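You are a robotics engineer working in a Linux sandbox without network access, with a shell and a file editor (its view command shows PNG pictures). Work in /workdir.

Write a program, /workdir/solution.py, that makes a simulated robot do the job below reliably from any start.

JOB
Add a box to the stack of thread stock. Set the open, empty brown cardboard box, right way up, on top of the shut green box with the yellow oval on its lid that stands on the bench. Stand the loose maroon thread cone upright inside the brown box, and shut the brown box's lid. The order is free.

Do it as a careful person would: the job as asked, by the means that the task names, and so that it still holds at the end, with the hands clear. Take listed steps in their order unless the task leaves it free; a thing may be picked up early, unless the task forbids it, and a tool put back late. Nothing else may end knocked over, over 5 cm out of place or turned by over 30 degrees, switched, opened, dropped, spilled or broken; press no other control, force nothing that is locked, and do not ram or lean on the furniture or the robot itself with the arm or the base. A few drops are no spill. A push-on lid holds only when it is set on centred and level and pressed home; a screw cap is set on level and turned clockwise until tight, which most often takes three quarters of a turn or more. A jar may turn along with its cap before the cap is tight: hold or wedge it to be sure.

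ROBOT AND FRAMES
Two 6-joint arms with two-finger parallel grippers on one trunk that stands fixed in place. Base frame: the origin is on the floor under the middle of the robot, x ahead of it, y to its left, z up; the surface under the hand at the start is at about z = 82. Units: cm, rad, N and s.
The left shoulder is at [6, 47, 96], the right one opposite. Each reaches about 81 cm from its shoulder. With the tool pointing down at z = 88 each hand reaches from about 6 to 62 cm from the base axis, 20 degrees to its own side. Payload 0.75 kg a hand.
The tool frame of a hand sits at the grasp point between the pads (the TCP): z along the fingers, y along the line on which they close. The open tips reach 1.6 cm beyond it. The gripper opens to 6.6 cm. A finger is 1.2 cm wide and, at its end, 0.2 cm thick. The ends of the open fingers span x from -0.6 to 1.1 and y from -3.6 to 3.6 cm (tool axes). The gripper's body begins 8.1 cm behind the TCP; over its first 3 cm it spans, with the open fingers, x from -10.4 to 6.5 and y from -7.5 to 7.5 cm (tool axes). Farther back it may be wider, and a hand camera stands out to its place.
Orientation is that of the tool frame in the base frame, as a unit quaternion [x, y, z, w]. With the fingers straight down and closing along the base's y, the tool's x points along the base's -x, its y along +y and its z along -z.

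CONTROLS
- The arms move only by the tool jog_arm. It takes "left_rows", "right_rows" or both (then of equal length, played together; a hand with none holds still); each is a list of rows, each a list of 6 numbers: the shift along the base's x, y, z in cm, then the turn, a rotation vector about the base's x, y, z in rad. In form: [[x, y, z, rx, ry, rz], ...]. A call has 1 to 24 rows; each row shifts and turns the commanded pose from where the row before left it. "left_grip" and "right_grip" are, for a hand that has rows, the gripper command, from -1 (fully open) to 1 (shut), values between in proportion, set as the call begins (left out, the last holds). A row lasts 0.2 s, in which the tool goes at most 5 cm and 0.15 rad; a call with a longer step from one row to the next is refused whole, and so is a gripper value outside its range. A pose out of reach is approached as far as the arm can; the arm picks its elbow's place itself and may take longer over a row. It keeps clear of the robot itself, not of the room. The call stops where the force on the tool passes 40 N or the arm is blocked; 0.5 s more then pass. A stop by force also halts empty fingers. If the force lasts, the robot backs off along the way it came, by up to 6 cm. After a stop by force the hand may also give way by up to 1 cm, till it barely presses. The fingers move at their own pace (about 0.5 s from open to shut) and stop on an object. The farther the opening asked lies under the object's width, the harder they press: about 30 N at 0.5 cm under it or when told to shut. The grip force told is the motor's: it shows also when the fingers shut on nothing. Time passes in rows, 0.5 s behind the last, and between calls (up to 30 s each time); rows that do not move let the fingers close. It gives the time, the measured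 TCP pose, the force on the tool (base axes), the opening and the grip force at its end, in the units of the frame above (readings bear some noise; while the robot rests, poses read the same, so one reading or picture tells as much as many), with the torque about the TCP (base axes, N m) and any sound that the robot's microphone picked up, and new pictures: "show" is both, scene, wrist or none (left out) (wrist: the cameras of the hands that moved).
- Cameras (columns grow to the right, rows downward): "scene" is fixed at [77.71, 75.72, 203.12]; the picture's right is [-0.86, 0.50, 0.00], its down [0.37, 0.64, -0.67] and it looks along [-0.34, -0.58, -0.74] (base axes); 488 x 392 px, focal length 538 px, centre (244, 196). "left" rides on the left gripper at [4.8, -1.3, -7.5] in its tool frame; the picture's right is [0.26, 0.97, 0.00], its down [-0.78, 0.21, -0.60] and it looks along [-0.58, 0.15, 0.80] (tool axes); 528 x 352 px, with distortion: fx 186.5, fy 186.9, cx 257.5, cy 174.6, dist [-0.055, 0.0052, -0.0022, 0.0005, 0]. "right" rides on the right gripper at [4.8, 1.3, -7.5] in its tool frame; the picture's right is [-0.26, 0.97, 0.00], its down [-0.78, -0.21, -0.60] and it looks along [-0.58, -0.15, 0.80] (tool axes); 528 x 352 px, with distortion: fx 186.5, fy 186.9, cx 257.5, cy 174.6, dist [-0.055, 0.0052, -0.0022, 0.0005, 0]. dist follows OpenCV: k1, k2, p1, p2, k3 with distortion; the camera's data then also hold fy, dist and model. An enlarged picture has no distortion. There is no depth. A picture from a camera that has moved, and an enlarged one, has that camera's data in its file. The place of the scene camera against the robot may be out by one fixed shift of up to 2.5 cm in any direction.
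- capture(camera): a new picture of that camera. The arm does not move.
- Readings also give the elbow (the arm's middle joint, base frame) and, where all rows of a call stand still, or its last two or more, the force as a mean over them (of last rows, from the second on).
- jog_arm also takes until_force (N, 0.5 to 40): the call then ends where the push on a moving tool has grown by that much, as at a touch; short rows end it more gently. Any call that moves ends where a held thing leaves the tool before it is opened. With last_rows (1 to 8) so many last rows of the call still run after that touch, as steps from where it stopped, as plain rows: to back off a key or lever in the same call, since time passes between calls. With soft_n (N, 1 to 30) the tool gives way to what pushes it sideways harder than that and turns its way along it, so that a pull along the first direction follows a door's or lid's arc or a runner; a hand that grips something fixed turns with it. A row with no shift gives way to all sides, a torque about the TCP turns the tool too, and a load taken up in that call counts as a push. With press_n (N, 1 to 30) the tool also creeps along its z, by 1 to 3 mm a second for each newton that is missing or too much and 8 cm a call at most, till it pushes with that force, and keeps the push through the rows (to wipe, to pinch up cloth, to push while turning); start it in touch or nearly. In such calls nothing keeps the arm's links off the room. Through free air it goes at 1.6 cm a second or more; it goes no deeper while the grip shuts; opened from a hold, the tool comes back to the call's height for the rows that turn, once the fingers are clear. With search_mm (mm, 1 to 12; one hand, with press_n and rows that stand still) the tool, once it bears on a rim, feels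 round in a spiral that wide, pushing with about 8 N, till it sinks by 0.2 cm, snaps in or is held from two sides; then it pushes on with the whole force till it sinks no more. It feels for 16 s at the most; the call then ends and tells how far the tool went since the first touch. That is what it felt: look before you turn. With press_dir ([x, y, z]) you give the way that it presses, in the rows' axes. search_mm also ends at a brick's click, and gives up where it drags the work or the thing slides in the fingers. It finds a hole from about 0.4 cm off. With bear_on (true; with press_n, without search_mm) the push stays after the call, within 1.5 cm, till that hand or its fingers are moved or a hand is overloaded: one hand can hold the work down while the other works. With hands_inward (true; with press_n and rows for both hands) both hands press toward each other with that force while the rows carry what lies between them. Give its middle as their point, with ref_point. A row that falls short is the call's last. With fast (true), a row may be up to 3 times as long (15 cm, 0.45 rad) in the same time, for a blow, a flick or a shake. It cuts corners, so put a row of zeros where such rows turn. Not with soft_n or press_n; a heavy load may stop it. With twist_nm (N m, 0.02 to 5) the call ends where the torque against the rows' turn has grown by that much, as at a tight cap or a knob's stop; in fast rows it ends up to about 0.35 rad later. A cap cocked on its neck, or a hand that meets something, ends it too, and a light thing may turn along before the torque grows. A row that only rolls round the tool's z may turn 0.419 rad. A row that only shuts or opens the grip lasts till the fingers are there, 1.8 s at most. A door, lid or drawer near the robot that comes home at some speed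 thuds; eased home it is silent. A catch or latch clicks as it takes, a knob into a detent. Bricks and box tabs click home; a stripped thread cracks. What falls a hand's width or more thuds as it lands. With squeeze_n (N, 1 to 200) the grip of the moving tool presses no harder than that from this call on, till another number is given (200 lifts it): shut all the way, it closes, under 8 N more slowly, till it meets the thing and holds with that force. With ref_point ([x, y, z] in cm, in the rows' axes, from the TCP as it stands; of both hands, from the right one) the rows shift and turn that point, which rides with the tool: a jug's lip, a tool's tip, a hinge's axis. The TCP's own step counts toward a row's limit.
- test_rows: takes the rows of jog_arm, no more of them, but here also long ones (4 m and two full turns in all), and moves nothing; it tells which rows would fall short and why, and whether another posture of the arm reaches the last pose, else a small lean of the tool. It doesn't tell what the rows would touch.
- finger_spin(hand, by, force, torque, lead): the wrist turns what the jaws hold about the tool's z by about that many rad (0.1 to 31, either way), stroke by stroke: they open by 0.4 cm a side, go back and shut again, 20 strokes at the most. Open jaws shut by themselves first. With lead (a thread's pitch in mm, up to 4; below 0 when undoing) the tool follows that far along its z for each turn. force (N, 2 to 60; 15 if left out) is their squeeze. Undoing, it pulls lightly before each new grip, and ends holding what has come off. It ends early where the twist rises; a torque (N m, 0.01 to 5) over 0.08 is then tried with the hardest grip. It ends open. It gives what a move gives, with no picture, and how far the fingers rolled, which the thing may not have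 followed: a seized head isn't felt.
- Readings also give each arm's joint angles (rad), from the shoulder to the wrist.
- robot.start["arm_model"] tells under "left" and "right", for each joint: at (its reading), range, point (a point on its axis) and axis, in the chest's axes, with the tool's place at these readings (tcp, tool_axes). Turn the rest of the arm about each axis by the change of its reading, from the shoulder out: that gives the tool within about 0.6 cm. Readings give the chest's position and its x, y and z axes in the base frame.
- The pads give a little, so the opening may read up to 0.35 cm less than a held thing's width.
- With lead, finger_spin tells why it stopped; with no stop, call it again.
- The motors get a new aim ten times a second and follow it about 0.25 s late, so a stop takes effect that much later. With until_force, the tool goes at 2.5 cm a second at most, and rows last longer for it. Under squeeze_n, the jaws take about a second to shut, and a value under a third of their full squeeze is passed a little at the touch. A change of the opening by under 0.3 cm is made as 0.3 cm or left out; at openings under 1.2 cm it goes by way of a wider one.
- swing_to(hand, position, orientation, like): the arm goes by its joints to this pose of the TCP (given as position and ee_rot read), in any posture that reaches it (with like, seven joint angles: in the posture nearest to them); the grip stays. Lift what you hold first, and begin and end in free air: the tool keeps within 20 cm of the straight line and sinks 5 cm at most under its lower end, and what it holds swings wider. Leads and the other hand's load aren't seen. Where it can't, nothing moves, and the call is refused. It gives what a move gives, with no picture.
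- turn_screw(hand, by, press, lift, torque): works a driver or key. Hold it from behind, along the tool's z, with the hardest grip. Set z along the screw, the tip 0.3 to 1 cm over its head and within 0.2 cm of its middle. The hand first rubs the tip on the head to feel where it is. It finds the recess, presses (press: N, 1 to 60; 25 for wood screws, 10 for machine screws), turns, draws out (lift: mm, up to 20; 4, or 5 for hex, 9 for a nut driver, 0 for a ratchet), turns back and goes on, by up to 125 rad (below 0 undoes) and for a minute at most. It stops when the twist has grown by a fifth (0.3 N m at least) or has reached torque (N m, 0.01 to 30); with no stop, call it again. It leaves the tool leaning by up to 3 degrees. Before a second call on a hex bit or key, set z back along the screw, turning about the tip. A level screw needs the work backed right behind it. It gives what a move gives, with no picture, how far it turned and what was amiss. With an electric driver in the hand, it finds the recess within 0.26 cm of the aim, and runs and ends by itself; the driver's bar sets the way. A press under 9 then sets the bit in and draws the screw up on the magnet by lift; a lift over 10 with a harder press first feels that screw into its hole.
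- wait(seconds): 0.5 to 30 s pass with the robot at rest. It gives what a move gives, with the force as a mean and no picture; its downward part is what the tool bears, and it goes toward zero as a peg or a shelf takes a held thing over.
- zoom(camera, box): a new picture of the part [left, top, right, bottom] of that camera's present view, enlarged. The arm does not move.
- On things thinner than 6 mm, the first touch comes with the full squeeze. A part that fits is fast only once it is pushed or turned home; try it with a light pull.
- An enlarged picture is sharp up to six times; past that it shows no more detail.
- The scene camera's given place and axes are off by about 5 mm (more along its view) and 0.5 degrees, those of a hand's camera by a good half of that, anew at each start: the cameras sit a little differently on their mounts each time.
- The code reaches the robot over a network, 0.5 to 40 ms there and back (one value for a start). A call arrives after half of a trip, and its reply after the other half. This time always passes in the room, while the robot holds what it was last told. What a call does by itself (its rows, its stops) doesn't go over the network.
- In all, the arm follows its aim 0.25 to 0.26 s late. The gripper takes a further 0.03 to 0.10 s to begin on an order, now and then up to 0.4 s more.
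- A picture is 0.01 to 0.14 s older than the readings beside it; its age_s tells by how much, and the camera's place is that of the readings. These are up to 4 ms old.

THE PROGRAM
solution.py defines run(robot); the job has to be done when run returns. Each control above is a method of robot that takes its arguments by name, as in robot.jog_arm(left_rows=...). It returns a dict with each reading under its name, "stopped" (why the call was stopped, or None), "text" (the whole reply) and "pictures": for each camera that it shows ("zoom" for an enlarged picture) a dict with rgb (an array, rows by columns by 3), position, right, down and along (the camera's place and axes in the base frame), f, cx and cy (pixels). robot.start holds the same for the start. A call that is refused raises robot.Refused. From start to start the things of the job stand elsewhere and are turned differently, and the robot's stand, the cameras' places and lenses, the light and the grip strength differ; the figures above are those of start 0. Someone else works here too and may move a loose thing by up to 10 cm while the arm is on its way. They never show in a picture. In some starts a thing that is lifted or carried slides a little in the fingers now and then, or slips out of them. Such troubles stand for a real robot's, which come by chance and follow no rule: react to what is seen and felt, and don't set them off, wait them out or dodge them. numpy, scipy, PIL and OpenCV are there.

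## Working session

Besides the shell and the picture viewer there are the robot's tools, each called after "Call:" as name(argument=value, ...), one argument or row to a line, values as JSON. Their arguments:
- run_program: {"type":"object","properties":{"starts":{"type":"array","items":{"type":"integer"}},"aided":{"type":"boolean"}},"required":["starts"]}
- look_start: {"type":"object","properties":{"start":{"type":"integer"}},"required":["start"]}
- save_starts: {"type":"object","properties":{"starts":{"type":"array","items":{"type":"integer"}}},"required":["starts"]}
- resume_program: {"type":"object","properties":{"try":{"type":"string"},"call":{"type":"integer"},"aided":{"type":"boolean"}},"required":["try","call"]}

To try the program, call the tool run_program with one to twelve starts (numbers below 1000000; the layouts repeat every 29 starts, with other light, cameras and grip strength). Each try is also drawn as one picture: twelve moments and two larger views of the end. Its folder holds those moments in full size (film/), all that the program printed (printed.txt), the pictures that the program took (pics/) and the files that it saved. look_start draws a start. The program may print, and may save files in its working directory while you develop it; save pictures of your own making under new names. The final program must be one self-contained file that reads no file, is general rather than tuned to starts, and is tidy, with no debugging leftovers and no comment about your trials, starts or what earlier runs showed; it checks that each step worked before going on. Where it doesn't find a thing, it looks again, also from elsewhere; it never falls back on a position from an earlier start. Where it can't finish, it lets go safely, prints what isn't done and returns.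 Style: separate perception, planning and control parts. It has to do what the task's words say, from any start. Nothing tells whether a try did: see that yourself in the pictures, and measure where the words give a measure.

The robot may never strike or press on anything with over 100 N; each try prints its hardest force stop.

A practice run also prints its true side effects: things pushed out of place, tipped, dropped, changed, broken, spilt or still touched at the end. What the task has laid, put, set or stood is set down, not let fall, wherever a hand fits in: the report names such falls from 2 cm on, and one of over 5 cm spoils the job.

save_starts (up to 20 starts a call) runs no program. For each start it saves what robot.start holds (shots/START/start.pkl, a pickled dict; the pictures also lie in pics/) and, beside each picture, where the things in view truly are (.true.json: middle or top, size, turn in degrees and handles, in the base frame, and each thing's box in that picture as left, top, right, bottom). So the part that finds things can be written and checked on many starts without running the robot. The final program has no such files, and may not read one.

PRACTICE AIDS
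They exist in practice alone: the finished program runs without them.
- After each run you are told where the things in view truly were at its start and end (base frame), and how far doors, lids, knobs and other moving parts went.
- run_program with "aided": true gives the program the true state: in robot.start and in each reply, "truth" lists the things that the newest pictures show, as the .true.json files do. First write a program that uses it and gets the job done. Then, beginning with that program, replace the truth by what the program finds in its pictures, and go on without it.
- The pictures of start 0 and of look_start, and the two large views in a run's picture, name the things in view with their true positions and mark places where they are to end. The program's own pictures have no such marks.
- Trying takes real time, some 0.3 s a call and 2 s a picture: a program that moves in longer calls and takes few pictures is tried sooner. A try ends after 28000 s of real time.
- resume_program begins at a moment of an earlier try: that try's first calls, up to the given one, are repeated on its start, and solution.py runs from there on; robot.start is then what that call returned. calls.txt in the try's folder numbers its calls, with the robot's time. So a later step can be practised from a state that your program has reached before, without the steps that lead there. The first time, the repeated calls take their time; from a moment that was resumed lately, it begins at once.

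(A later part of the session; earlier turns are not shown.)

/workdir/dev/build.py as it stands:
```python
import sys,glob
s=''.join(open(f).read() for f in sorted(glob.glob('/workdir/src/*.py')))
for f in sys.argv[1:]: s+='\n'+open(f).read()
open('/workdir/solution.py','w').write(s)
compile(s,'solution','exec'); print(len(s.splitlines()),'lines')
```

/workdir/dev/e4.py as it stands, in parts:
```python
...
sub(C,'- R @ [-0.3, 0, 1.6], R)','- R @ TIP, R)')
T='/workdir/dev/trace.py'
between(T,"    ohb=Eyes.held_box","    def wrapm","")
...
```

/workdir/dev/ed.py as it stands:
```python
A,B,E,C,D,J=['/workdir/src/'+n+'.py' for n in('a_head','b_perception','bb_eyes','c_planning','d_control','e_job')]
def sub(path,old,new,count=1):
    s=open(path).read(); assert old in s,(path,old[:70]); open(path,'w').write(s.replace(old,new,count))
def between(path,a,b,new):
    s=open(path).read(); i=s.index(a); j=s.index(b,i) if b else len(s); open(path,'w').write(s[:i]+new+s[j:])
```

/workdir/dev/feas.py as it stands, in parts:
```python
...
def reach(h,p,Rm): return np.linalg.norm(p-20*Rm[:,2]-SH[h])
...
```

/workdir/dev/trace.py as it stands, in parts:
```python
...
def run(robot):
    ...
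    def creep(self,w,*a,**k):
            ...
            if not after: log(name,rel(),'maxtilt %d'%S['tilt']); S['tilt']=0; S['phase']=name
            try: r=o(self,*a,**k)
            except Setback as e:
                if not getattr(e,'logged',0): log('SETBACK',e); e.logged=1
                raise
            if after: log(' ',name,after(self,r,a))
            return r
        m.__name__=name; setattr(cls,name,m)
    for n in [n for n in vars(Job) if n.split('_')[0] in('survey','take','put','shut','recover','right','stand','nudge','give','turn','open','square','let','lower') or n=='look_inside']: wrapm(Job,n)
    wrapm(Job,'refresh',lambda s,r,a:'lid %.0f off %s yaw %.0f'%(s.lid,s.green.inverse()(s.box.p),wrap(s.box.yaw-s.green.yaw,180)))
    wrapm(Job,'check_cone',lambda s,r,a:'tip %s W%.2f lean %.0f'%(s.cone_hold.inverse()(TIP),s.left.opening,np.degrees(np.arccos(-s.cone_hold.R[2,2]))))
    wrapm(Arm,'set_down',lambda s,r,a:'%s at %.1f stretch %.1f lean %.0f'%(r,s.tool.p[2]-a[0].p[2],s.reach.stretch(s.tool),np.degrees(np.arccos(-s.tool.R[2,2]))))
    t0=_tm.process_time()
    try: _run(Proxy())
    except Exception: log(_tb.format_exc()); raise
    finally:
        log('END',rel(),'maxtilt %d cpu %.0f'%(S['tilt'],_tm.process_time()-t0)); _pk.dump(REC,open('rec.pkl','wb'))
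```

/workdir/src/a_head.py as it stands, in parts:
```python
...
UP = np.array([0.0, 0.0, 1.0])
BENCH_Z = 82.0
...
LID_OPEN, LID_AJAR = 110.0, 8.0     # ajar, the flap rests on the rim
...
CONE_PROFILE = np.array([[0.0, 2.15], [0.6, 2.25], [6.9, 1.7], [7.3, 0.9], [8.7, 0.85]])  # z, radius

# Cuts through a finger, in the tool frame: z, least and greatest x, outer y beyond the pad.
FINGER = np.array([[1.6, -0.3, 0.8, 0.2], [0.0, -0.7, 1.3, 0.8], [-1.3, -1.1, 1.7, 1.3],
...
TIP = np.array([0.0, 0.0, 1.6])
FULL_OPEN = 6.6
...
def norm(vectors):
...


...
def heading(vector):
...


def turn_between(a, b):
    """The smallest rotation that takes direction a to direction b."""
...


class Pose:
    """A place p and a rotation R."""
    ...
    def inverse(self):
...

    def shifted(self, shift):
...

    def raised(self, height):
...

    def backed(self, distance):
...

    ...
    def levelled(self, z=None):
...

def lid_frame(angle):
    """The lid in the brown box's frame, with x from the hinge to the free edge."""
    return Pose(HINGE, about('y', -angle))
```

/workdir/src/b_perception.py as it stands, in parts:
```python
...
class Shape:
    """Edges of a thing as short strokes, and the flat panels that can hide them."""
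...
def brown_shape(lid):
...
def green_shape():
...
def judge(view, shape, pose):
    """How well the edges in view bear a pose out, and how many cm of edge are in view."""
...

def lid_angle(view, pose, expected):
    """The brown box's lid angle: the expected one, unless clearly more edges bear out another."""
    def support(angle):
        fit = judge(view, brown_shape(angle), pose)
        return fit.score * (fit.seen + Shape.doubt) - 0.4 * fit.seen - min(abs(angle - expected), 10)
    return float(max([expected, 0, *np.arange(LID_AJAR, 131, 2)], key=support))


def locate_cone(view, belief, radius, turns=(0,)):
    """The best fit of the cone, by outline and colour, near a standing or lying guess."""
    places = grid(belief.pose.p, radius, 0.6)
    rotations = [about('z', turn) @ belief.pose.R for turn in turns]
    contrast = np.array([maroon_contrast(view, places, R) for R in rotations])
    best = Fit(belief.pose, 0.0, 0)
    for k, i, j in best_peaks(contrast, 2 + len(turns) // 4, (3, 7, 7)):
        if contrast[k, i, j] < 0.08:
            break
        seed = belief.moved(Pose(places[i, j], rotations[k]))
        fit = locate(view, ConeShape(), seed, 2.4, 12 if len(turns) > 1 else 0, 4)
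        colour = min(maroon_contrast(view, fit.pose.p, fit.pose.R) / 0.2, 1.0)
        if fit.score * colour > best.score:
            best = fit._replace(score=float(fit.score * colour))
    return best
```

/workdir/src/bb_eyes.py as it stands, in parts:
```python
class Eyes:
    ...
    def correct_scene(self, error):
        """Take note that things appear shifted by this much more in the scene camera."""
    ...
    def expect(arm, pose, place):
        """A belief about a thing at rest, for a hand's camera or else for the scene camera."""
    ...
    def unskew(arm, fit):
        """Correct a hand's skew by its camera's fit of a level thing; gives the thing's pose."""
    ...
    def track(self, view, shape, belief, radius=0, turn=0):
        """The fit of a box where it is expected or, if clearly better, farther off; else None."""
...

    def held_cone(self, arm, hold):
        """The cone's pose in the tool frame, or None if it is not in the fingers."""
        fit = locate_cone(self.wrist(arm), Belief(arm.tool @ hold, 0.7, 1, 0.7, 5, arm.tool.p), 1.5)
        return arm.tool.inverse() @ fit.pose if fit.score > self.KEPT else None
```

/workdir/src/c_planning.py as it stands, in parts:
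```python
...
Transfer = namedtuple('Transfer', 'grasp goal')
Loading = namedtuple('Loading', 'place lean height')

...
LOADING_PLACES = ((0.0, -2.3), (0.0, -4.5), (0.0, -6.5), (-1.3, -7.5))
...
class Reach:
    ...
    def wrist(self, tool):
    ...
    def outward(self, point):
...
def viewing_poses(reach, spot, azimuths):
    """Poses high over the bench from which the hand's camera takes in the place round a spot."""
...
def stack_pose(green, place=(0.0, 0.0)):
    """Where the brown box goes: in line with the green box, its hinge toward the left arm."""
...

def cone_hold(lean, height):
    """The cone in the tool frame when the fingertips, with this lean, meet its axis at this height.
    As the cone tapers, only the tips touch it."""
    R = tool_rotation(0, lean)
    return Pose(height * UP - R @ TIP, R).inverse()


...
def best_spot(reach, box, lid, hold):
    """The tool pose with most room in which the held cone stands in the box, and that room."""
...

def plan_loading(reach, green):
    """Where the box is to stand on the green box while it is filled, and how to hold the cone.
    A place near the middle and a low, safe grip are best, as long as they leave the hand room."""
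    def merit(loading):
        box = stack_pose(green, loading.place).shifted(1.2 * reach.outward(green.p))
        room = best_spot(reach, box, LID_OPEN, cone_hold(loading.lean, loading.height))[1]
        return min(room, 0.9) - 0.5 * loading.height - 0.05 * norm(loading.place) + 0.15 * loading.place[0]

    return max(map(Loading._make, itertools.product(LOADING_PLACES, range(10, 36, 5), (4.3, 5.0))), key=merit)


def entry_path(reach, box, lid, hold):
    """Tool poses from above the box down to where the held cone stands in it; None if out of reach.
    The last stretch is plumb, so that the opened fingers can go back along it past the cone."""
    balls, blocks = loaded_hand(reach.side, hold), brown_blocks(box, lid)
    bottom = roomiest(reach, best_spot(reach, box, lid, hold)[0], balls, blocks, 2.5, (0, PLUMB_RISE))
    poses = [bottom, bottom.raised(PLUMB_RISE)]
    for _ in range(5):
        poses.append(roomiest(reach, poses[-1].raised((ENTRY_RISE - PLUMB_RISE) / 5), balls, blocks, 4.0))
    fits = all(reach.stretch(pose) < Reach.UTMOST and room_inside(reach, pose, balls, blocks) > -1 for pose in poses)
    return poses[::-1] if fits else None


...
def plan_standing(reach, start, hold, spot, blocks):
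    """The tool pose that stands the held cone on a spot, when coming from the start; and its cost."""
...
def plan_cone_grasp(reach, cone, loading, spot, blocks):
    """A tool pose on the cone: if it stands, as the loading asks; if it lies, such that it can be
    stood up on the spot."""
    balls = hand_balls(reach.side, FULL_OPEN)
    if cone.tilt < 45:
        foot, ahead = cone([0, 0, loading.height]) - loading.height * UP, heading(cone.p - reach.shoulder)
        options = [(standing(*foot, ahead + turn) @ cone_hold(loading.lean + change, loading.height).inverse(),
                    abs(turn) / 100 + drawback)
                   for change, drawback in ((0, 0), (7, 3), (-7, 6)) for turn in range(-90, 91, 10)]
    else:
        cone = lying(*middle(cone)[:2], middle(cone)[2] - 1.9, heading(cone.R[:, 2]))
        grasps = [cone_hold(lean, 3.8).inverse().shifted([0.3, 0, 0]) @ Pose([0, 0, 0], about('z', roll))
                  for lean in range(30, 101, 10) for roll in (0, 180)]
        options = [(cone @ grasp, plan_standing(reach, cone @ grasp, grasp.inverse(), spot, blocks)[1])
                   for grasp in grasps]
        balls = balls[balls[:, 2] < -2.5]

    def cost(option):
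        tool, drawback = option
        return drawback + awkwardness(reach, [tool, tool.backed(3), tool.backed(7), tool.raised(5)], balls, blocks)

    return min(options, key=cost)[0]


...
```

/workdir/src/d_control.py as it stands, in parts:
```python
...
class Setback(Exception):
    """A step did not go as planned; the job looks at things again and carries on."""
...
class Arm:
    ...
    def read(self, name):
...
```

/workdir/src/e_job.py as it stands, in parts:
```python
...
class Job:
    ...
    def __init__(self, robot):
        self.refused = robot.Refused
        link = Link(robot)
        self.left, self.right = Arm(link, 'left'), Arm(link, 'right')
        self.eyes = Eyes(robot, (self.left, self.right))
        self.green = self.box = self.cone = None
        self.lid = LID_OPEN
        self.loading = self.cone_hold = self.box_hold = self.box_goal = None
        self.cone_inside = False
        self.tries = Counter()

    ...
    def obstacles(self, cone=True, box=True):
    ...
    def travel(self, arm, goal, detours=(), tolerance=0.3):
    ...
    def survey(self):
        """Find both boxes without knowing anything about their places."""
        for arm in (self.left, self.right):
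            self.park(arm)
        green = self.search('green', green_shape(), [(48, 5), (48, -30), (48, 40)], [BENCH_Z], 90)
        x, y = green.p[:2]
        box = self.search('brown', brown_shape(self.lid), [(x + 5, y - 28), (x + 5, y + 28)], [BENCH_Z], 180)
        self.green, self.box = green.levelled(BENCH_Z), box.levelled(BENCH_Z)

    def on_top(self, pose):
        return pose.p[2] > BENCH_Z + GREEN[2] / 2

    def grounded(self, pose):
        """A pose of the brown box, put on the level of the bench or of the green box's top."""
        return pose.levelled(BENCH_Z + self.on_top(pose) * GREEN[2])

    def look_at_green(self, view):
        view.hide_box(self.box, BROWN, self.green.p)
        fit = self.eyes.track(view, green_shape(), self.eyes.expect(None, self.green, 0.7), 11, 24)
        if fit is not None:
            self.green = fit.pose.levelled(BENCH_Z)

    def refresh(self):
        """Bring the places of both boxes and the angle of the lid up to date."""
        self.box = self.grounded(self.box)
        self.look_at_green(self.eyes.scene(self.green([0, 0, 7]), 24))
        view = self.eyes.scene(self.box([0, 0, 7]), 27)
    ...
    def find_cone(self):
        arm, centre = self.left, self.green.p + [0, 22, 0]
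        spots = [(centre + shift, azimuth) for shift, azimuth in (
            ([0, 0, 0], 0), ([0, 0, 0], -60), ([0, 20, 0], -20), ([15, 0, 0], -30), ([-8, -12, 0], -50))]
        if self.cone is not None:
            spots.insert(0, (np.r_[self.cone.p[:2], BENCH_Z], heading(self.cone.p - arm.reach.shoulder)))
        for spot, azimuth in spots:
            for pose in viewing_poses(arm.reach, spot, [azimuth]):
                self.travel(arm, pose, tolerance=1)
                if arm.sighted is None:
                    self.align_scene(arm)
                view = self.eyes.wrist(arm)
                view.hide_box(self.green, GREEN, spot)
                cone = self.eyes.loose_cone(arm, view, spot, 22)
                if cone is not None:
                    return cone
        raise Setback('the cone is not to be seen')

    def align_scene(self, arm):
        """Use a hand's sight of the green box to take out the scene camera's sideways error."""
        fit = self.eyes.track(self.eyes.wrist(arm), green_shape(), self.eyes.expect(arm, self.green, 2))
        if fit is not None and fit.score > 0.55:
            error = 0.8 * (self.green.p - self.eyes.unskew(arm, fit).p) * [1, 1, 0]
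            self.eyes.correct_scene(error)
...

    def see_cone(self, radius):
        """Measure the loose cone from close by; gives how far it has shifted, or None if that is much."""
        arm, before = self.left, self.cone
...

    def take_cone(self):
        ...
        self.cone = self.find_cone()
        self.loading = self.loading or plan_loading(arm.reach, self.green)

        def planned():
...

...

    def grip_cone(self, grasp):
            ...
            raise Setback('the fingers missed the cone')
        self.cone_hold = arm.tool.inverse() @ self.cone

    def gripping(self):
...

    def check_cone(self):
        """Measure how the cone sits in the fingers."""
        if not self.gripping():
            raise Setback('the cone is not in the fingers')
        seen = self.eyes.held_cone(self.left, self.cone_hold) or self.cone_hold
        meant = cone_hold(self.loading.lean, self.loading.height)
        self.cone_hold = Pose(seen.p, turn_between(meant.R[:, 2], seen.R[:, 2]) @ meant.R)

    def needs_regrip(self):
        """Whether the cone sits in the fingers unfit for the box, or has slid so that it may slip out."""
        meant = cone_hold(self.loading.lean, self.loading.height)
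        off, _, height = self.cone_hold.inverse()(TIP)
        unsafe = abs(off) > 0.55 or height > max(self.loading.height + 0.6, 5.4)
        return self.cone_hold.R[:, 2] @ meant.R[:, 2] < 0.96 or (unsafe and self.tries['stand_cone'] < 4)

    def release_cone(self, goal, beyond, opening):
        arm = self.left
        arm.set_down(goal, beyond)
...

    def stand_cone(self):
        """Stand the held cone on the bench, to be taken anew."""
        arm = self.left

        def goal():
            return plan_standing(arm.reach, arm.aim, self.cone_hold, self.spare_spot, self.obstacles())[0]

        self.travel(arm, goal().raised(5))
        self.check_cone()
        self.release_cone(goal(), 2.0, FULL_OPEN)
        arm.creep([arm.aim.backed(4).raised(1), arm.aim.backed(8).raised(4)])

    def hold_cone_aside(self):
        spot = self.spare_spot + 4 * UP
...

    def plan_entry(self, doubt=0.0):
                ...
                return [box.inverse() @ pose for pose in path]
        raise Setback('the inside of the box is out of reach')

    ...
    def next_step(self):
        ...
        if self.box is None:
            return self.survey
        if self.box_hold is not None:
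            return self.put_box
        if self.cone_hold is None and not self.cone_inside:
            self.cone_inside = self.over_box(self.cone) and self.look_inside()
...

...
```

```bash
cd /workdir; cp -r src src_v3; cat > dev/e5.py <<'EOF'
from ed import *
# --- cone followed by the opening
between(E,"\n    def held_cone",None,"")
sub(A,"# Cuts through a finger","GRIP_HEIGHT = 4.3\n\n# Cuts through a finger")
sub(A,"def lid_frame(angle):",'''def height_of_width(width):
    """The height at which the tapering cone is so wide."""
    return float(np.interp(width / 2, CONE_PROFILE[:0:-1, 1], CONE_PROFILE[:0:-1, 0]))


def lid_frame(angle):''')
sub(C,"'place lean height'","'place lean'")
sub(C,"def cone_hold(lean, height):","def cone_hold(lean, height=GRIP_HEIGHT):")
between(C,"def plan_loading","def entry_path",'''def plan_loading(reach, green, doubt):
    """Where the box is to stand on the green box while it is filled, and how to lean the hand that
    holds the cone. A place near the middle is best, as long as it leaves the hand room, even if
    the green box is so much farther off than it seems."""
    def merit(loading):
        box = stack_pose(green, loading.place).shifted(doubt * reach.outward(green.p))
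        room = best_spot(reach, box, LID_OPEN, cone_hold(loading.lean))[1]
        return min(room, 0.9) - 0.05 * norm(loading.place) + 0.15 * loading.place[0]

    return max(map(Loading._make, itertools.product(LOADING_PLACES, range(10, 36, 5))), key=merit)


''')
sub(C,"cone([0, 0, loading.height]) - loading.height * UP","cone(GRIP_HEIGHT * UP) - GRIP_HEIGHT * UP")
sub(C,"cone_hold(loading.lean + change, loading.height)","cone_hold(loading.lean + change)")
between(J,"    def check_cone","    def release_cone",'''    def check_cone(self):
        """Follow the cone as it slides in the fingers; their opening tells how high up they hold it."""
        if not self.gripping():
            raise Setback('the cone is not in the fingers')
        sunk = height_of_width(self.left.opening) - self.cone_hold.inverse()(TIP)[2]
        self.cone_hold = self.cone_hold @ Pose(-sunk * UP)

    def cone_slipping(self):
        opening = self.left.opening
        return opening > self.grip_opening + 0.04 or height_of_width(opening) > GRIP_HEIGHT + 1.3

    def needs_regrip(self):
        """Whether the cone sits in the fingers unfit for the box, or has slid so that it may slip out."""
        slant = (self.cone_hold.inverse() @ cone_hold(self.loading.lean)).tilt
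        return slant > 15 or (self.tries['stand_cone'] < 5 and (slant > 4.5 or self.cone_slipping()))

''')
sub(J,"        self.cone_hold = arm.tool.inverse() @ self.cone\n","        self.cone_hold, self.grip_opening = arm.tool.inverse() @ self.cone, arm.opening\n")
sub(J,"self.loading = self.cone_hold = self.box_hold","self.loading = self.cone_hold = self.grip_opening = self.box_hold")
between(J,"    def stand_cone","    def hold_cone_aside",'''    def stand_cone(self):
        """Stand the held cone on the bench, to be taken anew; right below, if it is slipping."""
        arm = self.left
        cone = arm.tool @ self.cone_hold
        if not (self.cone_slipping() and cone.tilt < 12 and cone.p[2] < BENCH_Z + 6):
            tool, _ = plan_standing(arm.reach, arm.aim, self.cone_hold, self.spare_spot, self.obstacles())
            cone = tool @ self.cone_hold
            self.travel(arm, tool.raised(5))
        self.check_cone()
        self.release_cone(cone.levelled(BENCH_Z) @ self.cone_hold.inverse(), 2.0, FULL_OPEN)
        arm.creep([arm.aim.backed(4).raised(1), arm.aim.backed(8).raised(4)])

''')
sub(J,"        self.loading = self.loading or plan_loading(arm.reach, self.green)\n","")
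sub(J,"""                if arm.sighted is None:
                    self.align_scene(arm)
""","")
between(J,"    def align_scene","    def see_cone","")
sub(J,"""        self.green, self.box = green.levelled(BENCH_Z), box.levelled(BENCH_Z)
""","""        self.green, self.box = green.levelled(BENCH_Z), box.levelled(BENCH_Z)

    def align_scene(self):
        \"\"\"Use the left hand's sight of the green box to take out the scene camera's sideways error.\"\"\"
        arm = self.left
        for pose in viewing_poses(arm.reach, self.green.p, [heading(self.green.p - arm.reach.shoulder)]):
            self.travel(arm, pose, tolerance=1)
            fit = self.eyes.track(self.eyes.wrist(arm), green_shape(), self.eyes.expect(arm, self.green, 2))
            if fit is not None and fit.score > 0.55:
                error = 0.8 * (self.green.p - self.eyes.unskew(arm, fit).p) * [1, 1, 0]
                self.eyes.correct_scene(error)
                self.green, self.box = self.green.shifted(-error), self.box.shifted(-error)
        self.choose_loading()

    def choose_loading(self):
        \"\"\"Plan the filling of the box, each time with more reach to spare.\"\"\"
        self.loading = plan_loading(self.left.reach, self.green, self.spare_reach)
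        self.spare_reach += 1.5
""")
sub(J,"        self.cone_inside = False\n","        self.spare_reach = 1.2\n        self.cone_inside = False\n")
sub(J,"        raise Setback('the inside of the box is out of reach')","        self.choose_loading()\n        raise Setback('the inside of the box is out of reach')")
sub(J,"""            return self.survey
""","""            return self.survey
        if self.loading is None:
            return self.align_scene
""")
# --- lid
between(B,"def lid_angle","def locate_cone",'''def lid_angle(view, pose, expected):
    """The brown box's lid angle: the expected one, unless clearly more edges bear out another.
    A shut box has no edge that an open one lacks, so it is only taken for shut if it should be."""
    def support(angle):
        fit = judge(view, brown_shape(angle), pose)
        return fit.score * (fit.seen + Shape.doubt) - 0.4 * fit.seen - min(abs(angle - expected), 10)
    return float(max([expected, *np.arange(LID_AJAR, 181, 2)], key=support))


''')
EOF
cd dev; python e5.py; cd ..; python - <<'E'
import re
s=open('/workdir/dev/trace.py').read()
s=s.replace("'let','lower')","'let','lower','align')")
open('/workdir/dev/trace.py','w').write(s)
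E
python dev/build.py dev/trace.py; tail -5 src/bb_eyes.py; head -5 src/c_planning.py; grep -n "loading.height\|held_cone" src/*.py
```

```text
1981 lines
    def cone_in_box(self, arm, box, lid, place):
        view = self.wrist(arm)
        for corners in brown_shape(lid).screens(*box.inverse()([place, view.origin])):
            view.hide(box(corners), 2)
        return self.loose_cone(arm, view, place, 6)

# ======================================================================================
# Planning
# ======================================================================================
```

```bash
cd /workdir; cat > dev/e6.py <<'EOF'
from ed import *
sub(J,"        self.cone_hold, self.grip_opening = arm.tool.inverse() @ self.cone, arm.opening\n",
"""        seen, meant = arm.tool.inverse() @ self.cone, cone_hold(self.loading.lean)
        self.cone_hold = Pose(seen.p, turn_between(meant.R[:, 2], seen.R[:, 2]) @ meant.R)
        self.grip_opening = arm.opening
""")
EOF
cd dev; python e6.py; cd ..; python dev/build.py dev/trace.py
cat > dev/sum.sh <<'E'
#!/bin/bash
# usage: sum.sh RUN  -> one-glance summary
for d in /workdir/runs/$1_start*; do echo "== $(basename $d): $(grep -E '^ *[0-9]+ [a-z]' $d/trace.txt | awk '{print $2}' | grep -v END | sed 's/survey//;s/align_scene//;s/take_/t/;s/put_/p/;s/look_inside/look/;s/square_up/sq/;s/shut_lid/lid/' | tr '\n' ' ')"; grep -E "SETBACK|SOUND|Traceback|Error|END" $d/trace.txt | cut -c1-130; done
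E
chmod +x dev/sum.sh
```

```text
1983 lines
```

Call:
run_program(
  starts=[7,15,26,21,11,17,18,20],
  aided=true,
)

```text
start 7: the program ran to its end; ended at 294 s after 240 calls; force stops 0; side effects: none; picture: runs/021_start7/film.png
truly, at the start (base frame, cm): old empty box middle [60.0, -23.8, 86.8], turned -127.0 degrees; top of the Tajuleem box of red thread top [50.0, 0.0, 93.8], turned -90.0 degrees; thread cone middle [39.9, 10.8, 86.4], turned 44.0 degrees; heap box top [60.0, -23.8, 82.3], turned -127.0 degrees; lid middle [64.9, -17.3, 98.0], turned to 110.0 degrees (shut 0.0, open 130.0); thread cone middle [40.0, 2.7, 87.7], turned -90.0 degrees; lid middle [50.0, -0.6, 93.6], turned to -0.0 degrees (shut 0.0, open 130.0); thread cone middle [40.0, -2.4, 87.7], turned -53.0 degrees; Tajuleem box of red thread middle [50.0, 0.0, 87.7], turned -90.0 degrees
truly, at the end (base frame, cm): old empty box middle [51.1, 0.6, 98.6], turned -91.0 degrees; lid middle [51.1, 0.0, 103.6], turned to -0.0 degrees (shut 0.0, open 130.0)
truly, parts that move: lid turns from 0 (shut) to 130 (open) degrees: 110 at the start, 110 to 110 on the way, 110 at the end; lid turns from 0 (shut) to 130 (open) degrees: -0 at the start, -0 to -0 on the way, -0 at the end; lid turns from 0 (shut) to 130 (open) degrees: 110 at the start, -0 to 110.2 on the way, -0 at the end; sample drawer slides from 0 (shut) to 320 (open) mm: 0 at the start, 0 to 0 on the way, 0 at the end; lid turns from 0 (shut) to 130 (open) degrees: 110 at the start, 110 to 110 on the way, 110 at the end; lid turns from 0 (shut) to 130 (open) degrees: 110 at the start, 110 to 110 on the way, 110 at the end; lid turns from 0 (shut) to 130 (open) degrees: 110 at the start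, 110 to 110 on the way, 110 at the end; lid turns from 0 (shut) to 130 (open) degrees: 110.1 at the start, 110.1 to 110.1 on the way, 110.1 at the end
Done.

start 15: the program ran to its end; ended at 265 s after 229 calls; force stops 0; side effects: none; picture: runs/021_start15/film.png
truly, at the start (base frame, cm): old empty box middle [54.9, -22.8, 86.8], turned -116.0 degrees; top of the Tajuleem box of red thread top [50.0, 5.0, 93.8], turned -90.0 degrees; thread cone middle [43.1, 16.1, 86.4], turned -73.0 degrees; heap box top [54.9, -22.8, 82.3], turned -116.0 degrees; lid middle [58.4, -15.5, 98.0], turned to 110.0 degrees (shut 0.0, open 130.0); thread cone middle [40.0, 2.5, 87.7], turned -53.0 degrees; lid middle [50.0, 4.4, 93.6], turned to -0.0 degrees (shut 0.0, open 130.0); rubber stamp middle [61.0, 38.0, 85.9], turned -90.0 degrees
truly, at the end (base frame, cm): old empty box middle [50.8, 5.3, 98.6], turned -91.0 degrees; lid middle [50.8, 4.7, 103.6], turned to -0.0 degrees (shut 0.0, open 130.0); rubber stamp middle [61.0, 38.0, 85.9], turned -90.0 degrees; index card middle [60.5, 53.5, 82.1], turned -90.0 degrees
truly, parts that move: lid turns from 0 (shut) to 130 (open) degrees: 110 at the start, 110 to 110 on the way, 110 at the end; lid turns from 0 (shut) to 130 (open) degrees: -0 at the start, -0 to -0 on the way, -0 at the end; lid turns from 0 (shut) to 130 (open) degrees: 110 at the start, -0 to 110.2 on the way, -0 at the end; sample drawer slides from 0 (shut) to 320 (open) mm: 0 at the start, 0 to 0 on the way, 0 at the end; lid turns from 0 (shut) to 130 (open) degrees: 110 at the start, 110 to 110 on the way, 110 at the end; lid turns from 0 (shut) to 130 (open) degrees: 110 at the start, 110 to 110 on the way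, 110 at the end; lid turns from 0 (shut) to 130 (open) degrees: 110 at the start, 110 to 110 on the way, 110 at the end; lid turns from 0 (shut) to 130 (open) degrees: 110 at the start, 110 to 110 on the way, 110 at the end
Setback: the cone is no longer where it was
Done.

start 26: the program ran to its end; ended at 255 s after 231 calls; force stops 0; side effects: none; picture: runs/021_start26/film.png
truly, at the start (base frame, cm): old empty box middle [56.8, -23.1, 86.8], turned -129.0 degrees; top of the Tajuleem box of red thread top [50.0, 0.0, 93.8], turned -90.0 degrees; thread cone middle [35.9, 17.3, 86.4], turned -84.0 degrees; heap box top [56.8, -23.1, 82.3], turned -129.0 degrees; lid middle [61.9, -16.8, 98.0], turned to 110.0 degrees (shut 0.0, open 130.0); thread cone middle [40.0, -2.4, 87.7], turned -53.0 degrees; lid middle [50.0, -0.6, 93.6], turned to -0.0 degrees (shut 0.0, open 130.0); thread cone middle [40.0, 2.7, 87.7], turned -90.0 degrees; Tajuleem box of red thread middle [50.0, 0.0, 87.7], turned -90.0 degrees
truly, at the end (base frame, cm): old empty box middle [50.5, 0.6, 98.6], turned -90.0 degrees; lid middle [50.5, 0.1, 103.6], turned to -0.0 degrees (shut 0.0, open 130.0); index card middle [60.5, 48.5, 82.1], turned -90.0 degrees; rubber stamp middle [61.0, 33.0, 85.9], turned -90.0 degrees
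truly, parts that move: lid turns from 0 (shut) to 130 (open) degrees: 110 at the start, 110 to 110 on the way, 110 at the end; lid turns from 0 (shut) to 130 (open) degrees: -0 at the start, -0 to -0 on the way, -0 at the end; lid turns from 0 (shut) to 130 (open) degrees: 110 at the start, -0 to 112.4 on the way, -0 at the end; sample drawer slides from 0 (shut) to 320 (open) mm: 0 at the start, 0 to 0 on the way, 0 at the end; shop scale tare button slides from 0 (shut) to 2 (open) mm: -0 at the start, -0 to -0 on the way, -0 at the end; supplies drawer slides from 0 (shut) to 320 (open) mm: 0 at the start, 0 to 0 on the way, 0 at the end; lid turns from 0 (shut) to 130 (open) degrees: 110 at the start, 110 to 110 on the way, 110 at the end; lid turns from 0 (shut) to 130 (open) degrees: 110 at the start, 110 to 110 on the way, 110 at the end
Done.

start 21: the program ran to its end; ended at 283 s after 234 calls; force stops 0; side effects: none; picture: runs/021_start21/film.png
truly, at the start (base frame, cm): old empty box middle [53.7, -29.9, 86.8], turned 125.0 degrees; top of the Tajuleem box of red thread top [50.0, 5.0, 93.8], turned -90.0 degrees; thread cone middle [53.8, 36.5, 86.4], turned 163.0 degrees; heap box top [53.7, -29.9, 82.3], turned 125.0 degrees; lid middle [58.4, -36.5, 98.0], turned to 110.0 degrees (shut 0.0, open 130.0); lid middle [50.0, 4.4, 93.6], turned to -0.0 degrees (shut 0.0, open 130.0); thread cone middle [40.0, 7.7, 87.7], turned -90.0 degrees; Tajuleem box of red thread middle [50.0, 5.0, 87.7], turned -90.0 degrees; rubber stamp middle [61.0, 38.0, 85.9], turned -90.0 degrees
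truly, at the end (base frame, cm): old empty box middle [51.4, 4.7, 98.6], turned -92.0 degrees; lid middle [51.4, 4.2, 103.6], turned to -0.0 degrees (shut 0.0, open 130.0); rubber stamp middle [61.0, 38.0, 85.9], turned -90.0 degrees; index card middle [60.5, 53.5, 82.1], turned -90.0 degrees
truly, parts that move: lid turns from 0 (shut) to 130 (open) degrees: 110 at the start, 110 to 110 on the way, 110 at the end; lid turns from 0 (shut) to 130 (open) degrees: -0 at the start, -0 to -0 on the way, -0 at the end; lid turns from 0 (shut) to 130 (open) degrees: 110 at the start, -0 to 112.4 on the way, -0 at the end; sample drawer slides from 0 (shut) to 320 (open) mm: 0 at the start, 0 to 0 on the way, 0 at the end; supplies drawer slides from 0 (shut) to 320 (open) mm: 0 at the start, 0 to 0 on the way, 0 at the end; shop scale tare button slides from 0 (shut) to 2 (open) mm: -0 at the start, -0 to -0 on the way, -0 at the end; stationery drawer slides from 0 (shut) to 320 (open) mm: 0 at the start, 0 to 0 on the way, 0 at the end; lid turns from 0 (shut) to 130 (open) degrees: 110.3 at the start, 110.3 to 110.3 on the way, 110.3 at the end
Done.

start 11: the program ran to its end; ended at 274 s after 239 calls; force stops 0; side effects: none; picture: runs/021_start11/film.png
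truly, at the start (base frame, cm): old empty box middle [49.0, -20.5, 86.8], turned 139.0 degrees; top of the Tajuleem box of red thread top [45.0, 10.0, 93.8], turned -90.0 degrees; thread cone middle [31.3, 24.2, 86.4], turned 137.0 degrees; heap box top [49.0, -20.5, 82.3], turned 138.0 degrees; lid middle [55.1, -25.9, 98.0], turned to 110.0 degrees (shut 0.0, open 130.0); lid middle [45.0, 9.4, 93.6], turned to -0.0 degrees (shut 0.0, open 130.0); rubber stamp middle [56.0, 43.0, 85.9], turned -90.0 degrees; Tajuleem box of red thread middle [45.0, 10.0, 87.7], turned -90.0 degrees; index card middle [55.5, 58.5, 82.1], turned -90.0 degrees
truly, at the end (base frame, cm): old empty box middle [45.5, 10.8, 98.6], turned -87.0 degrees; lid middle [45.6, 10.3, 103.6], turned to -0.0 degrees (shut 0.0, open 130.0); rubber stamp middle [56.0, 43.0, 85.9], turned -90.0 degrees; index card middle [55.5, 58.5, 82.1], turned -90.0 degrees; thread cone middle [35.0, 12.7, 87.7], turned -90.0 degrees; lid middle [45.0, 9.5, 93.6], turned to -0.0 degrees (shut 0.0, open 130.0); thread cone middle [64.0, 32.0, 87.4], turned 20.0 degrees
truly, parts that move: lid turns from 0 (shut) to 130 (open) degrees: 110 at the start, 110 to 110 on the way, 110 at the end; lid turns from 0 (shut) to 130 (open) degrees: -0 at the start, -0 to -0 on the way, -0 at the end; sample drawer slides from 0 (shut) to 320 (open) mm: 0 at the start, 0 to 0 on the way, 0 at the end; supplies drawer slides from 0 (shut) to 320 (open) mm: 0 at the start, 0 to 0 on the way, 0 at the end; stationery drawer slides from 0 (shut) to 320 (open) mm: 0 at the start, 0 to 0 on the way, 0 at the end; lid turns from 0 (shut) to 130 (open) degrees: 110.3 at the start, 110.3 to 110.3 on the way, 110.3 at the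 end; lid turns from 0 (shut) to 130 (open) degrees: 110.3 at the start, 110.3 to 110.3 on the way, 110.3 at the end; lid turns from 0 (shut) to 130 (open) degrees: 110.3 at the start, 110.3 to 110.3 on the way, 110.3 at the end
Done.

start 17: the program ran to its end; ended at 277 s after 237 calls; force stops 0; side effects: none; picture: runs/021_start17/film.png
truly, at the start (base frame, cm): old empty box middle [61.5, -18.4, 86.8], turned -172.0 degrees; top of the Tajuleem box of red thread top [45.0, 5.0, 93.8], turned -90.0 degrees; thread cone middle [35.4, 16.9, 86.4], turned 132.0 degrees; heap box top [61.5, -18.4, 82.3], turned -172.0 degrees; lid middle [69.6, -17.3, 98.0], turned to 110.0 degrees (shut 0.0, open 130.0); lid middle [45.0, 4.4, 93.6], turned to -0.0 degrees (shut 0.0, open 130.0); Tajuleem box of red thread middle [45.0, 5.0, 87.7], turned -90.0 degrees
truly, at the end (base frame, cm): old empty box middle [45.0, 4.9, 98.6], turned -89.0 degrees; lid middle [45.0, 4.3, 103.6], turned to -0.0 degrees (shut 0.0, open 130.0); rubber stamp middle [56.0, 38.0, 85.9], turned -90.0 degrees; index card middle [55.5, 53.5, 82.1], turned -90.0 degrees; nail brush middle [57.0, 69.0, 83.7], turned -90.0 degrees
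truly, parts that move: lid turns from 0 (shut) to 130 (open) degrees: 110 at the start, 110 to 110 on the way, 110 at the end; lid turns from 0 (shut) to 130 (open) degrees: -0 at the start, -0 to -0 on the way, -0 at the end; lid turns from 0 (shut) to 130 (open) degrees: 110 at the start, -0 to 110.3 on the way, -0 at the end; stationery drawer slides from 0 (shut) to 320 (open) mm: 0 at the start, 0 to 0 on the way, 0 at the end; sample drawer slides from 0 (shut) to 320 (open) mm: 0 at the start, 0 to 0 on the way, 0 at the end; lid turns from 0 (shut) to 130 (open) degrees: -0 at the start, -0 to -0 on the way, -0 at the end; lid turns from 0 (shut) to 130 (open) degrees: -0 at the start, -0 to -0 on the way, -0 at the end; lid turns from 0 (shut) to 130 (open) degrees: -0 at the start, -0 to -0 on the way, -0 at the end
Done.

start 18: the program ran to its end; ended at 223 s after 194 calls; force stops 0; side effects: none; picture: runs/021_start18/film.png
truly, at the start (base frame, cm): old empty box middle [55.4, -20.6, 86.8], turned -139.0 degrees; top of the Tajuleem box of red thread top [40.0, 5.0, 93.8], turned -90.0 degrees; thread cone middle [49.8, 21.1, 86.4], turned 52.0 degrees; heap box top [55.4, -20.6, 82.3], turned -139.0 degrees; lid middle [61.5, -15.2, 98.0], turned to 110.0 degrees (shut 0.0, open 130.0); rubber stamp middle [51.0, 38.0, 85.9], turned -90.0 degrees; index card middle [50.5, 53.5, 82.1], turned -90.0 degrees; lid middle [40.0, 4.4, 93.6], turned to -0.0 degrees (shut 0.0, open 130.0); fresh shade label middle [59.5, 53.5, 82.2], turned -90.0 degrees; label backing card middle [59.5, 53.5, 82.1], turned -180.0 degrees; shop scale tare button middle [64.6, 61.0, 88.4], slid to -0.0 (shut 0.0, open 0.2); thread cone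 middle [59.0, 27.0, 87.4], turned 20.0 degrees; nail brush middle [52.0, 69.0, 83.7], turned -90.0 degrees; ink pad middle [66.0, 41.0, 82.8], turned -90.0 degrees; Tajuleem box of red thread middle [40.0, 5.0, 87.7], turned -90.0 degrees; thread cone middle [67.0, 28.0, 87.4], turned 70.0 degrees
truly, at the end (base frame, cm): old empty box middle [40.1, 5.3, 98.6], turned -89.0 degrees; lid middle [40.1, 4.7, 103.6], turned to -0.0 degrees (shut 0.0, open 130.0); rubber stamp middle [51.0, 38.0, 85.9], turned -90.0 degrees; index card middle [50.5, 53.5, 82.1], turned -90.0 degrees; nail brush middle [52.0, 69.0, 83.7], turned -90.0 degrees; fresh shade label middle [59.5, 53.5, 82.2], turned -90.0 degrees; label backing card middle [59.5, 53.5, 82.1], turned -180.0 degrees; thread cone middle [59.0, 27.0, 87.4], turned 20.0 degrees; shop scale tare button middle [64.6, 61.0, 88.4], slid to -0.0 (shut 0.0, open 0.2); thread cone middle [74.0, -46.4, 113.8], turned -53.0 degrees; thread cone middle [74.0, -41.6, 113.8], turned -90.0 degrees; stationery drawer middle [39.6, -43.0, 70.2], slid to 0.0 (shut 0.0, open 32.0)
truly, parts that move: lid turns from 0 (shut) to 130 (open) degrees: 110 at the start, 110 to 110 on the way, 110 at the end; lid turns from 0 (shut) to 130 (open) degrees: -0 at the start, -0 to -0 on the way, -0 at the end; shop scale tare button slides from 0 (shut) to 2 (open) mm: -0 at the start, -0 to -0 on the way, -0 at the end; lid turns from 0 (shut) to 130 (open) degrees: 110 at the start, -0 to 110.6 on the way, -0 at the end; stationery drawer slides from 0 (shut) to 320 (open) mm: 0 at the start, 0 to 0 on the way, 0 at the end; sample drawer slides from 0 (shut) to 320 (open) mm: 0 at the start, 0 to 0 on the way, 0 at the end; lid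 turns from 0 (shut) to 130 (open) degrees: 110 at the start, 110 to 110 on the way, 110 at the end; lid turns from 0 (shut) to 130 (open) degrees: 110 at the start, 110 to 110 on the way, 110 at the end
Done.

start 20: the program ran to its end; ended at 227 s after 197 calls; force stops 0; side effects: none; picture: runs/021_start20/film.png
truly, at the start (base frame, cm): old empty box middle [55.5, -26.5, 86.8], turned 174.0 degrees; top of the Tajuleem box of red thread top [40.0, 0.0, 93.8], turned -90.0 degrees; thread cone middle [39.2, 30.7, 86.4], turned 19.0 degrees; lid middle [63.6, -27.4, 98.0], turned to 110.0 degrees (shut 0.0, open 130.0); lid middle [40.0, -0.6, 93.6], turned to -0.0 degrees (shut 0.0, open 130.0); index card middle [50.5, 48.5, 82.1], turned -90.0 degrees; Tajuleem box of red thread middle [40.0, 0.0, 87.7], turned -90.0 degrees; rubber stamp middle [51.0, 33.0, 85.9], turned -90.0 degrees; nail brush middle [52.0, 64.0, 83.7], turned -90.0 degrees; fresh shade label middle [59.5, 48.5, 82.2], turned -90.0 degrees; label backing card middle [59.5, 48.5, 82.1], turned -180.0 degrees
truly, at the end (base frame, cm): old empty box middle [40.2, 0.6, 98.6], turned -91.0 degrees; top of the Tajuleem box of red thread top [40.1, 0.1, 93.8], turned -90.0 degrees; thread cone middle [38.3, -0.8, 98.5], turned -20.0 degrees; heap box top [40.2, 0.6, 94.1], turned -91.0 degrees; lid middle [40.2, 0.1, 103.6], turned to -0.0 degrees (shut 0.0, open 130.0); index card middle [50.5, 48.5, 82.1], turned -90.0 degrees; rubber stamp middle [51.0, 33.0, 85.9], turned -90.0 degrees; nail brush middle [52.0, 64.0, 83.7], turned -90.0 degrees; fresh shade label middle [59.5, 48.5, 82.2], turned -90.0 degrees; label backing card middle [59.5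, 48.5, 82.1], turned -180.0 degrees; shop scale tare button middle [64.6, 56.0, 88.4], slid to -0.0 (shut 0.0, open 0.2); supplies drawer middle [39.6, 50.0, 70.2], slid to 0.0 (shut 0.0, open 32.0); spent cardboard core middle [51.0, 75.0, 87.4], turned 180.0 degrees; thread cone middle [74.0, -46.6, 113.8], turned -90.0 degrees; stationery drawer middle [39.6, -48.0, 70.2], slid to 0.0 (shut 0.0, open 32.0); thread cone middle [74.0, -51.4, 113.8], turned -53.0 degrees
truly, parts that move: lid turns from 0 (shut) to 130 (open) degrees: 110 at the start, 110 to 110 on the way, 110 at the end; lid turns from 0 (shut) to 130 (open) degrees: -0 at the start, -0 to -0 on the way, -0 at the end; shop scale tare button slides from 0 (shut) to 2 (open) mm: -0 at the start, -0 to -0 on the way, -0 at the end; supplies drawer slides from 0 (shut) to 320 (open) mm: 0 at the start, 0 to 0 on the way, 0 at the end; lid turns from 0 (shut) to 130 (open) degrees: 110 at the start, -0 to 110.2 on the way, -0 at the end; sample drawer slides from 0 (shut) to 320 (open) mm: 0 at the start, 0 to 0 on the way, 0 at the end; lid turns from 0 (shut) to 130 (open) degrees: 110 at the start, 110 to 110 on the way, 110 at the end; lid turns from 0 (shut) to 130 (open) degrees: 110 at the start, 110 to 110 on the way, 110 at the end
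Done.
```

```bash
cd /workdir; dev/sum.sh 021; for d in runs/021_*; do echo $(basename $d) $(grep -m1 -A1 "G wrist" $d/trace.txt | sed 's/  */ /g' | cut -c1-90) "|" $(grep "G scene" $d/trace.txt | sed -n '1p;$p' | grep -o "err\[[^]]*\]") $(grep loading $d/trace.txt| cut -c14-); done; grep -hE "grip left -0.36" runs/021_*/trace.txt | cut -c30-170
```

```text
== 021_start11:   tcone tbox pbox tbox pbox pcone look lid sq 
208   SOUND ['heard: thud']
239 END B/G[-0.8  0.5 -0. ] y3 t0 C/B[ 0.8 -0.1 -0.1] t0 L-0 maxtilt 0 cpu 27
== 021_start15:   tcone recover tcone tbox pbox pcone look lid sq 
 18 SETBACK the cone is no longer where it was
193   SOUND ['heard: thud']
229 END B/G[-0.3  0.8 -0. ] y-1 t0 C/B[ 1.1 -3.2 -0.1] t0 L-0 maxtilt 0 cpu 22
== 021_start17:   tcone tbox pbox tbox pbox pcone look lid sq 
208   SOUND ['heard: thud']
237 END B/G[ 0.2  0.  -0. ] y1 t0 C/B[ 1.5 -2.1 -0.1] t0 L-0 maxtilt 0 cpu 22
== 021_start18:   tcone tbox pbox pcone look lid sq 
165   SOUND ['heard: thud']
194 END B/G[-0.3  0.1 -0. ] y1 t0 C/B[ 1.5 -3.1 -0.1] t0 L-0 maxtilt 0 cpu 23
== 021_start20:   tcone tbox pbox pcone look lid sq 
197 END B/G[-0.5  0.1 -0. ] y-1 t0 C/B[ 1.4 -1.9 -0.1] t0 L-0 maxtilt 0 cpu 19
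== 021_start21:   tcone tbox pbox tbox pbox pcone look lid sq 
199   SOUND ['heard: thud']
234 END B/G[ 0.3  1.4 -0. ] y-2 t0 C/B[ 0.9 -2.9 -0.1] t0 L-0 maxtilt 0 cpu 30
== 021_start26:   tcone tbox pbox pcone look lid sq 
197   SOUND ['heard: thud']
231 END B/G[-0.6  0.4 -0. ] y0 t0 C/B[ 1.3 -2.2 -0.1] t0 L-0 maxtilt 0 cpu 24
== 021_start7:   tcone tbox pbox pcone look lid sq sq 
177   SOUND ['heard: thud']
240 END B/G[-0.5  1.  -0. ] y-1 t0 C/B[ 2.  -1.9 -0.1] t0 L-0 maxtilt 0 cpu 29
021_start11 8 fit05 G wrist 0.74/212 s5 t6.5 d[ 1.7 5. -0.3] err[ 2.1 2.8 -0.3] y-2 t*0 8 -> left err [ 0.6 0.8 -0.5] y-1 skew [-5.2 3.9 1.4] | err[ 0.8 -1.8 0. ] err[0.8 0.4 0. ] ((0.0, -2.3), 10)
021_start15 8 fit05 G wrist 0.73/230 s3 t3.5 d[ 2.8 -1. 0.6] err[ 0.2 -0.8 0.6] y2 t*0 8 -> left err [-0.2 0.4 -0.1] y0 skew [ 3.5 0.4 -1.4] | err[-0.5 0.3 0. ] ((0.0, -6.5), 15)
021_start17 8 fit05 G wrist 0.72/234 s1 t3.8 d[ 0.9 -2.5 0.8] err[ 0.7 -1.3 0.8] y-1 t*0 8 -> left err [ 0. 0.3 -0.2] y-0 skew [3.3 2. 0.9] | err[0. 0.9 0. ] err[0.1 0.4 0. ] ((0.0, -2.3), 15)
021_start18 9 fit06 G wrist 0.73/230 s1 t2.4 d[1.2 0.8 0. ] err[1.2 0.1 0. ] y-0 t*0 9 -> left err [ 0.2 0.2 -0.4] y-0 skew [ 0.3 2.4 -0.1] | err[ 0.2 -0.7 -0. ] err[ 0.3 0. -0. ] ((0.0, -2.3), 10)
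021_start20 8 fit05 G wrist 0.72/204 s1 t1.4 d[ 0.8 -0.1 -0.3] err[ 1. 0.8 -0.3] y-1 t*0 8 -> left err [ 0.6 0.8 -0.4] y-0 skew [-0.3 1.4 0.8] | err[ 0.4 1. -0. ] err[ 0.5 0.8 -0. ] ((0.0, -4.5), 15)
021_start21 8 fit05 G wrist 0.65/215 s5 t5.7 d[-4.9 -2.1 0.2] err[-1.5 -0.6 0.2] y-1 t*0 8 -> left err [ 0.1 1.4 -0.2] y-0 skew [ 4.5 -3.5 0.7] | err[3. 1.1 0. ] err[ 0.4 1.3 -0. ] ((0.0, -6.5), 15)
021_start26 8 fit05 G wrist 0.76/228 s2 t0.9 d[ 1.7 0.2 -0.7] err[ 0.2 1.2 -0.7] y1 t*0 8 -> left err [ 0.5 1. -0.5] y0 skew [-0. -0.9 -0.8] | err[-1.6 1. -0. ] err[-0. 1.1 -0. ] ((0.0, -6.5), 25)
021_start7 9 fit06 G wrist 0.67/236 s1 t2.0 d[-0.2 -0.8 0.3] err[1.6 0.2 0.3] y1 t*0 9 -> left err [ 0.7 0.5 -0.3] y1 skew [ 0.7 1.8 -0.4] | err[2. 1. 0.] err[ 0.9 0.6 -0. ] ((-1.3, -7.5), 25)
 | B/G[-0.3 -2.2 -0. ] y-1 t0 C/B[0.8 0.  0.2] t3 L-0 => B/G[-0.3 -2.2 -0. ] y-1 t0 C/B[ 0.8 -0.3 -0.1] t0 L-0
 | B/G[ 0.  -6.2 -0. ] y0 t0 C/B[ 1.  -3.1  0.2] t0 L110 => B/G[ 0.  -6.2 -0. ] y0 t0 C/B[ 0.9 -3.1 -0.1] t0 L110
 | B/G[ 0.8 -2.2 -0. ] y1 t0 C/B[ 1.7 -2.2  0. ] t2 L110 => B/G[ 0.8 -2.2 -0. ] y1 t0 C/B[ 1.5 -2.1 -0.1] t0 L110
 | B/G[ 0.3 -2.4 -0. ] y0 t0 C/B[ 1.6 -3.   0.1] t2 L111 => B/G[ 0.3 -2.4 -0. ] y0 t0 C/B[ 1.4 -3.1 -0.1] t0 L111
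 | B/G[-0.1 -4.4 -0. ] y0 t0 C/B[ 1.4 -1.8 -0.1] t0 L110 => B/G[-0.1 -4.4 -0. ] y0 t0 C/B[ 1.4 -1.9 -0.1] t0 L110
 | B/G[ 0.4 -6.8 -0. ] y1 t0 C/B[ 1.  -2.8  0.4] t1 L112 => B/G[ 0.4 -6.8 -0. ] y1 t0 C/B[ 0.9 -2.9 -0.1] t0 L112
 | B/G[-0.1 -6.5 -0. ] y0 t0 C/B[ 1.4 -2.1 -0.1] t1 L112 => B/G[-0.1 -6.5 -0. ] y0 t0 C/B[ 1.4 -2.1 -0.1] t0 L112
 | B/G[-1.1 -7.1 -0. ] y0 t0 C/B[ 2.1 -1.8  0. ] t1 L110 => B/G[-1.1 -7.1 -0. ] y0 t0 C/B[ 2.  -1.9 -0.1] t0 L110
```

```bash
cd /workdir; awk '/take_box/{exit} 1' runs/021_start15/trace.txt | cut -c1-130 | sed -n 6,40p
```

```text
  6 align_scene  maxtilt 0
  8   fit05 G wrist 0.73/230 s3 t3.5 d[ 2.8 -1.   0.6] err[ 0.2 -0.8  0.6] y2 t*0 
  8       -> left err [-0.2  0.4 -0.1] y0 skew [ 3.5  0.4 -1.4]
  8   loading ((0.0, -6.5), 15)
  8 take_cone B/G[ 27.8   4.9 -11.8] y-26 t0 C/B[-29.8 -27.7  -0.4] t0 L110 maxtilt 0
  9   grip left -1.00 -> 6.6
 12   fit06 C wrist 0.71/77 s1 t2.4 d[ -5.7 -10.9   0.1] err[0.4 0.3 0.1] y0 t*0 
 15   fit07 C wrist 0.70/74 s0 t0.4 d[-0.3 -0.4 -0.1] err[ 0.1 -0.1 -0.2] y0 t*0 
 18   fit08 C wrist 0.00/0 s0 t0.0 d[0. 0. 0.] err[ 8.1 -6.2 -0.1] y0 t*0 
 18   fit09 C wrist 0.00/0 s0 t95.0 d[0. 0. 0.] err[ 8.1 -6.2 -2.5] y0 t*0 
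 18 SETBACK the cone is no longer where it was
 18 recover B/G[ 27.8   4.9 -11.8] y-26 t0 C/B[-31.8 -37.5  -0.4] t0 L110 maxtilt 0
 19   grip left -1.00 -> 6.6
 22   creep drift 2.6 [0.2 0.3 2.6]
 24   grip right -0.27 -> 4.2
 24 take_cone B/G[ 27.8   4.9 -11.8] y-26 t0 C/B[-31.8 -37.5  -0.4] t0 L110 maxtilt 0
 25   grip left -1.00 -> 6.6
 28   fit10 C wrist 0.67/67 s0 t0.6 d[-8.2  6.5 -0.1] err[-0.2  0.3 -0.2] y0 t*0 
 30   fit11 C wrist 0.68/74 s0 t1.3 d[ 0.3 -0.3  0.1] err[0.  0.  0.1] y0 t*0 
 33   fit12 C wrist 0.67/74 s1 t1.7 d[ 0.1 -0.1  0.3] err[ 0.  -0.1  0.2] y0 t*0 
 38   fit13 C wrist 0.65/74 s2 t3.9 d[ 0.6 -0.4  0.1] err[ 0.4 -0.4  0.1] y0 t*0 
 42   fit14 C wrist 0.56/74 s0 t1.0 d[-0.1  0.1  0.2] err[ 0.2 -0.3  0.1] y0 t*0 
 42   fit15 C wrist 0.35/74 s3 t97.3 d[ 8.8 -3.6  1.2] err[ 1.3 -1.6 -1.4] y0 t*0 
 44   fit16 C wrist 0.57/74 s2 t3.5 d[ 0.5 -0.2  0.2] err[ 0.5 -0.5  0.1] y0 t*0 
 44   fit17 C wrist 0.34/74 s3 t97.0 d[ 8.9 -3.8  1.2] err[ 1.3 -1.6 -1.4] y0 t*0 
 46   fit18 C wrist 0.57/74 s0 t1.3 d[-0.2  0.3  0.2] err[ 0.2 -0.3  0.1] y0 t*0 
 46   fit19 C wrist 0.33/74 s2 t96.6 d[ 8.6 -3.6  1.1] err[ 1.3 -1.6 -1.5] y0 t*0 
 48   fit20 C wrist 0.58/74 s0 t1.0 d[0.1 0.  0.2] err[ 0.2 -0.3  0.1] y0 t*0 
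 48   fit21 C wrist 0.33/74 s2 t96.5 d[ 8.9 -3.9  1.1] err[ 1.3 -1.6 -1.5] y0 t*0 
 49   grip left 1.00 -> 3.77 | B/G[ 27.8   4.9 -11.8] y-26 t0 C/B[-31.8 -37.5  -0.4] t0 L110 => B/G[ 27.8   4.9 -11.8] y-26 t0 C/B
 51   check_cone tip [0.2 0.1 4.8] W3.77 lean 15
 53   check_cone tip [0.2 0.1 4.8] W3.77 lean 15
 54   fit22 G scene 0.81/249 s0 t0.2 d[-0.  0.  0.] err[-0.6  0.3  0. ] y0 t*0 
 55   fit23 B scene 0.73/243 s0 t0.2 d[ 0. -0.  0.] err[-0.4 -0.1  0.1] y1 t*0 
 55   refresh lid 110 off [28.2  5.   0. ] yaw -26
```

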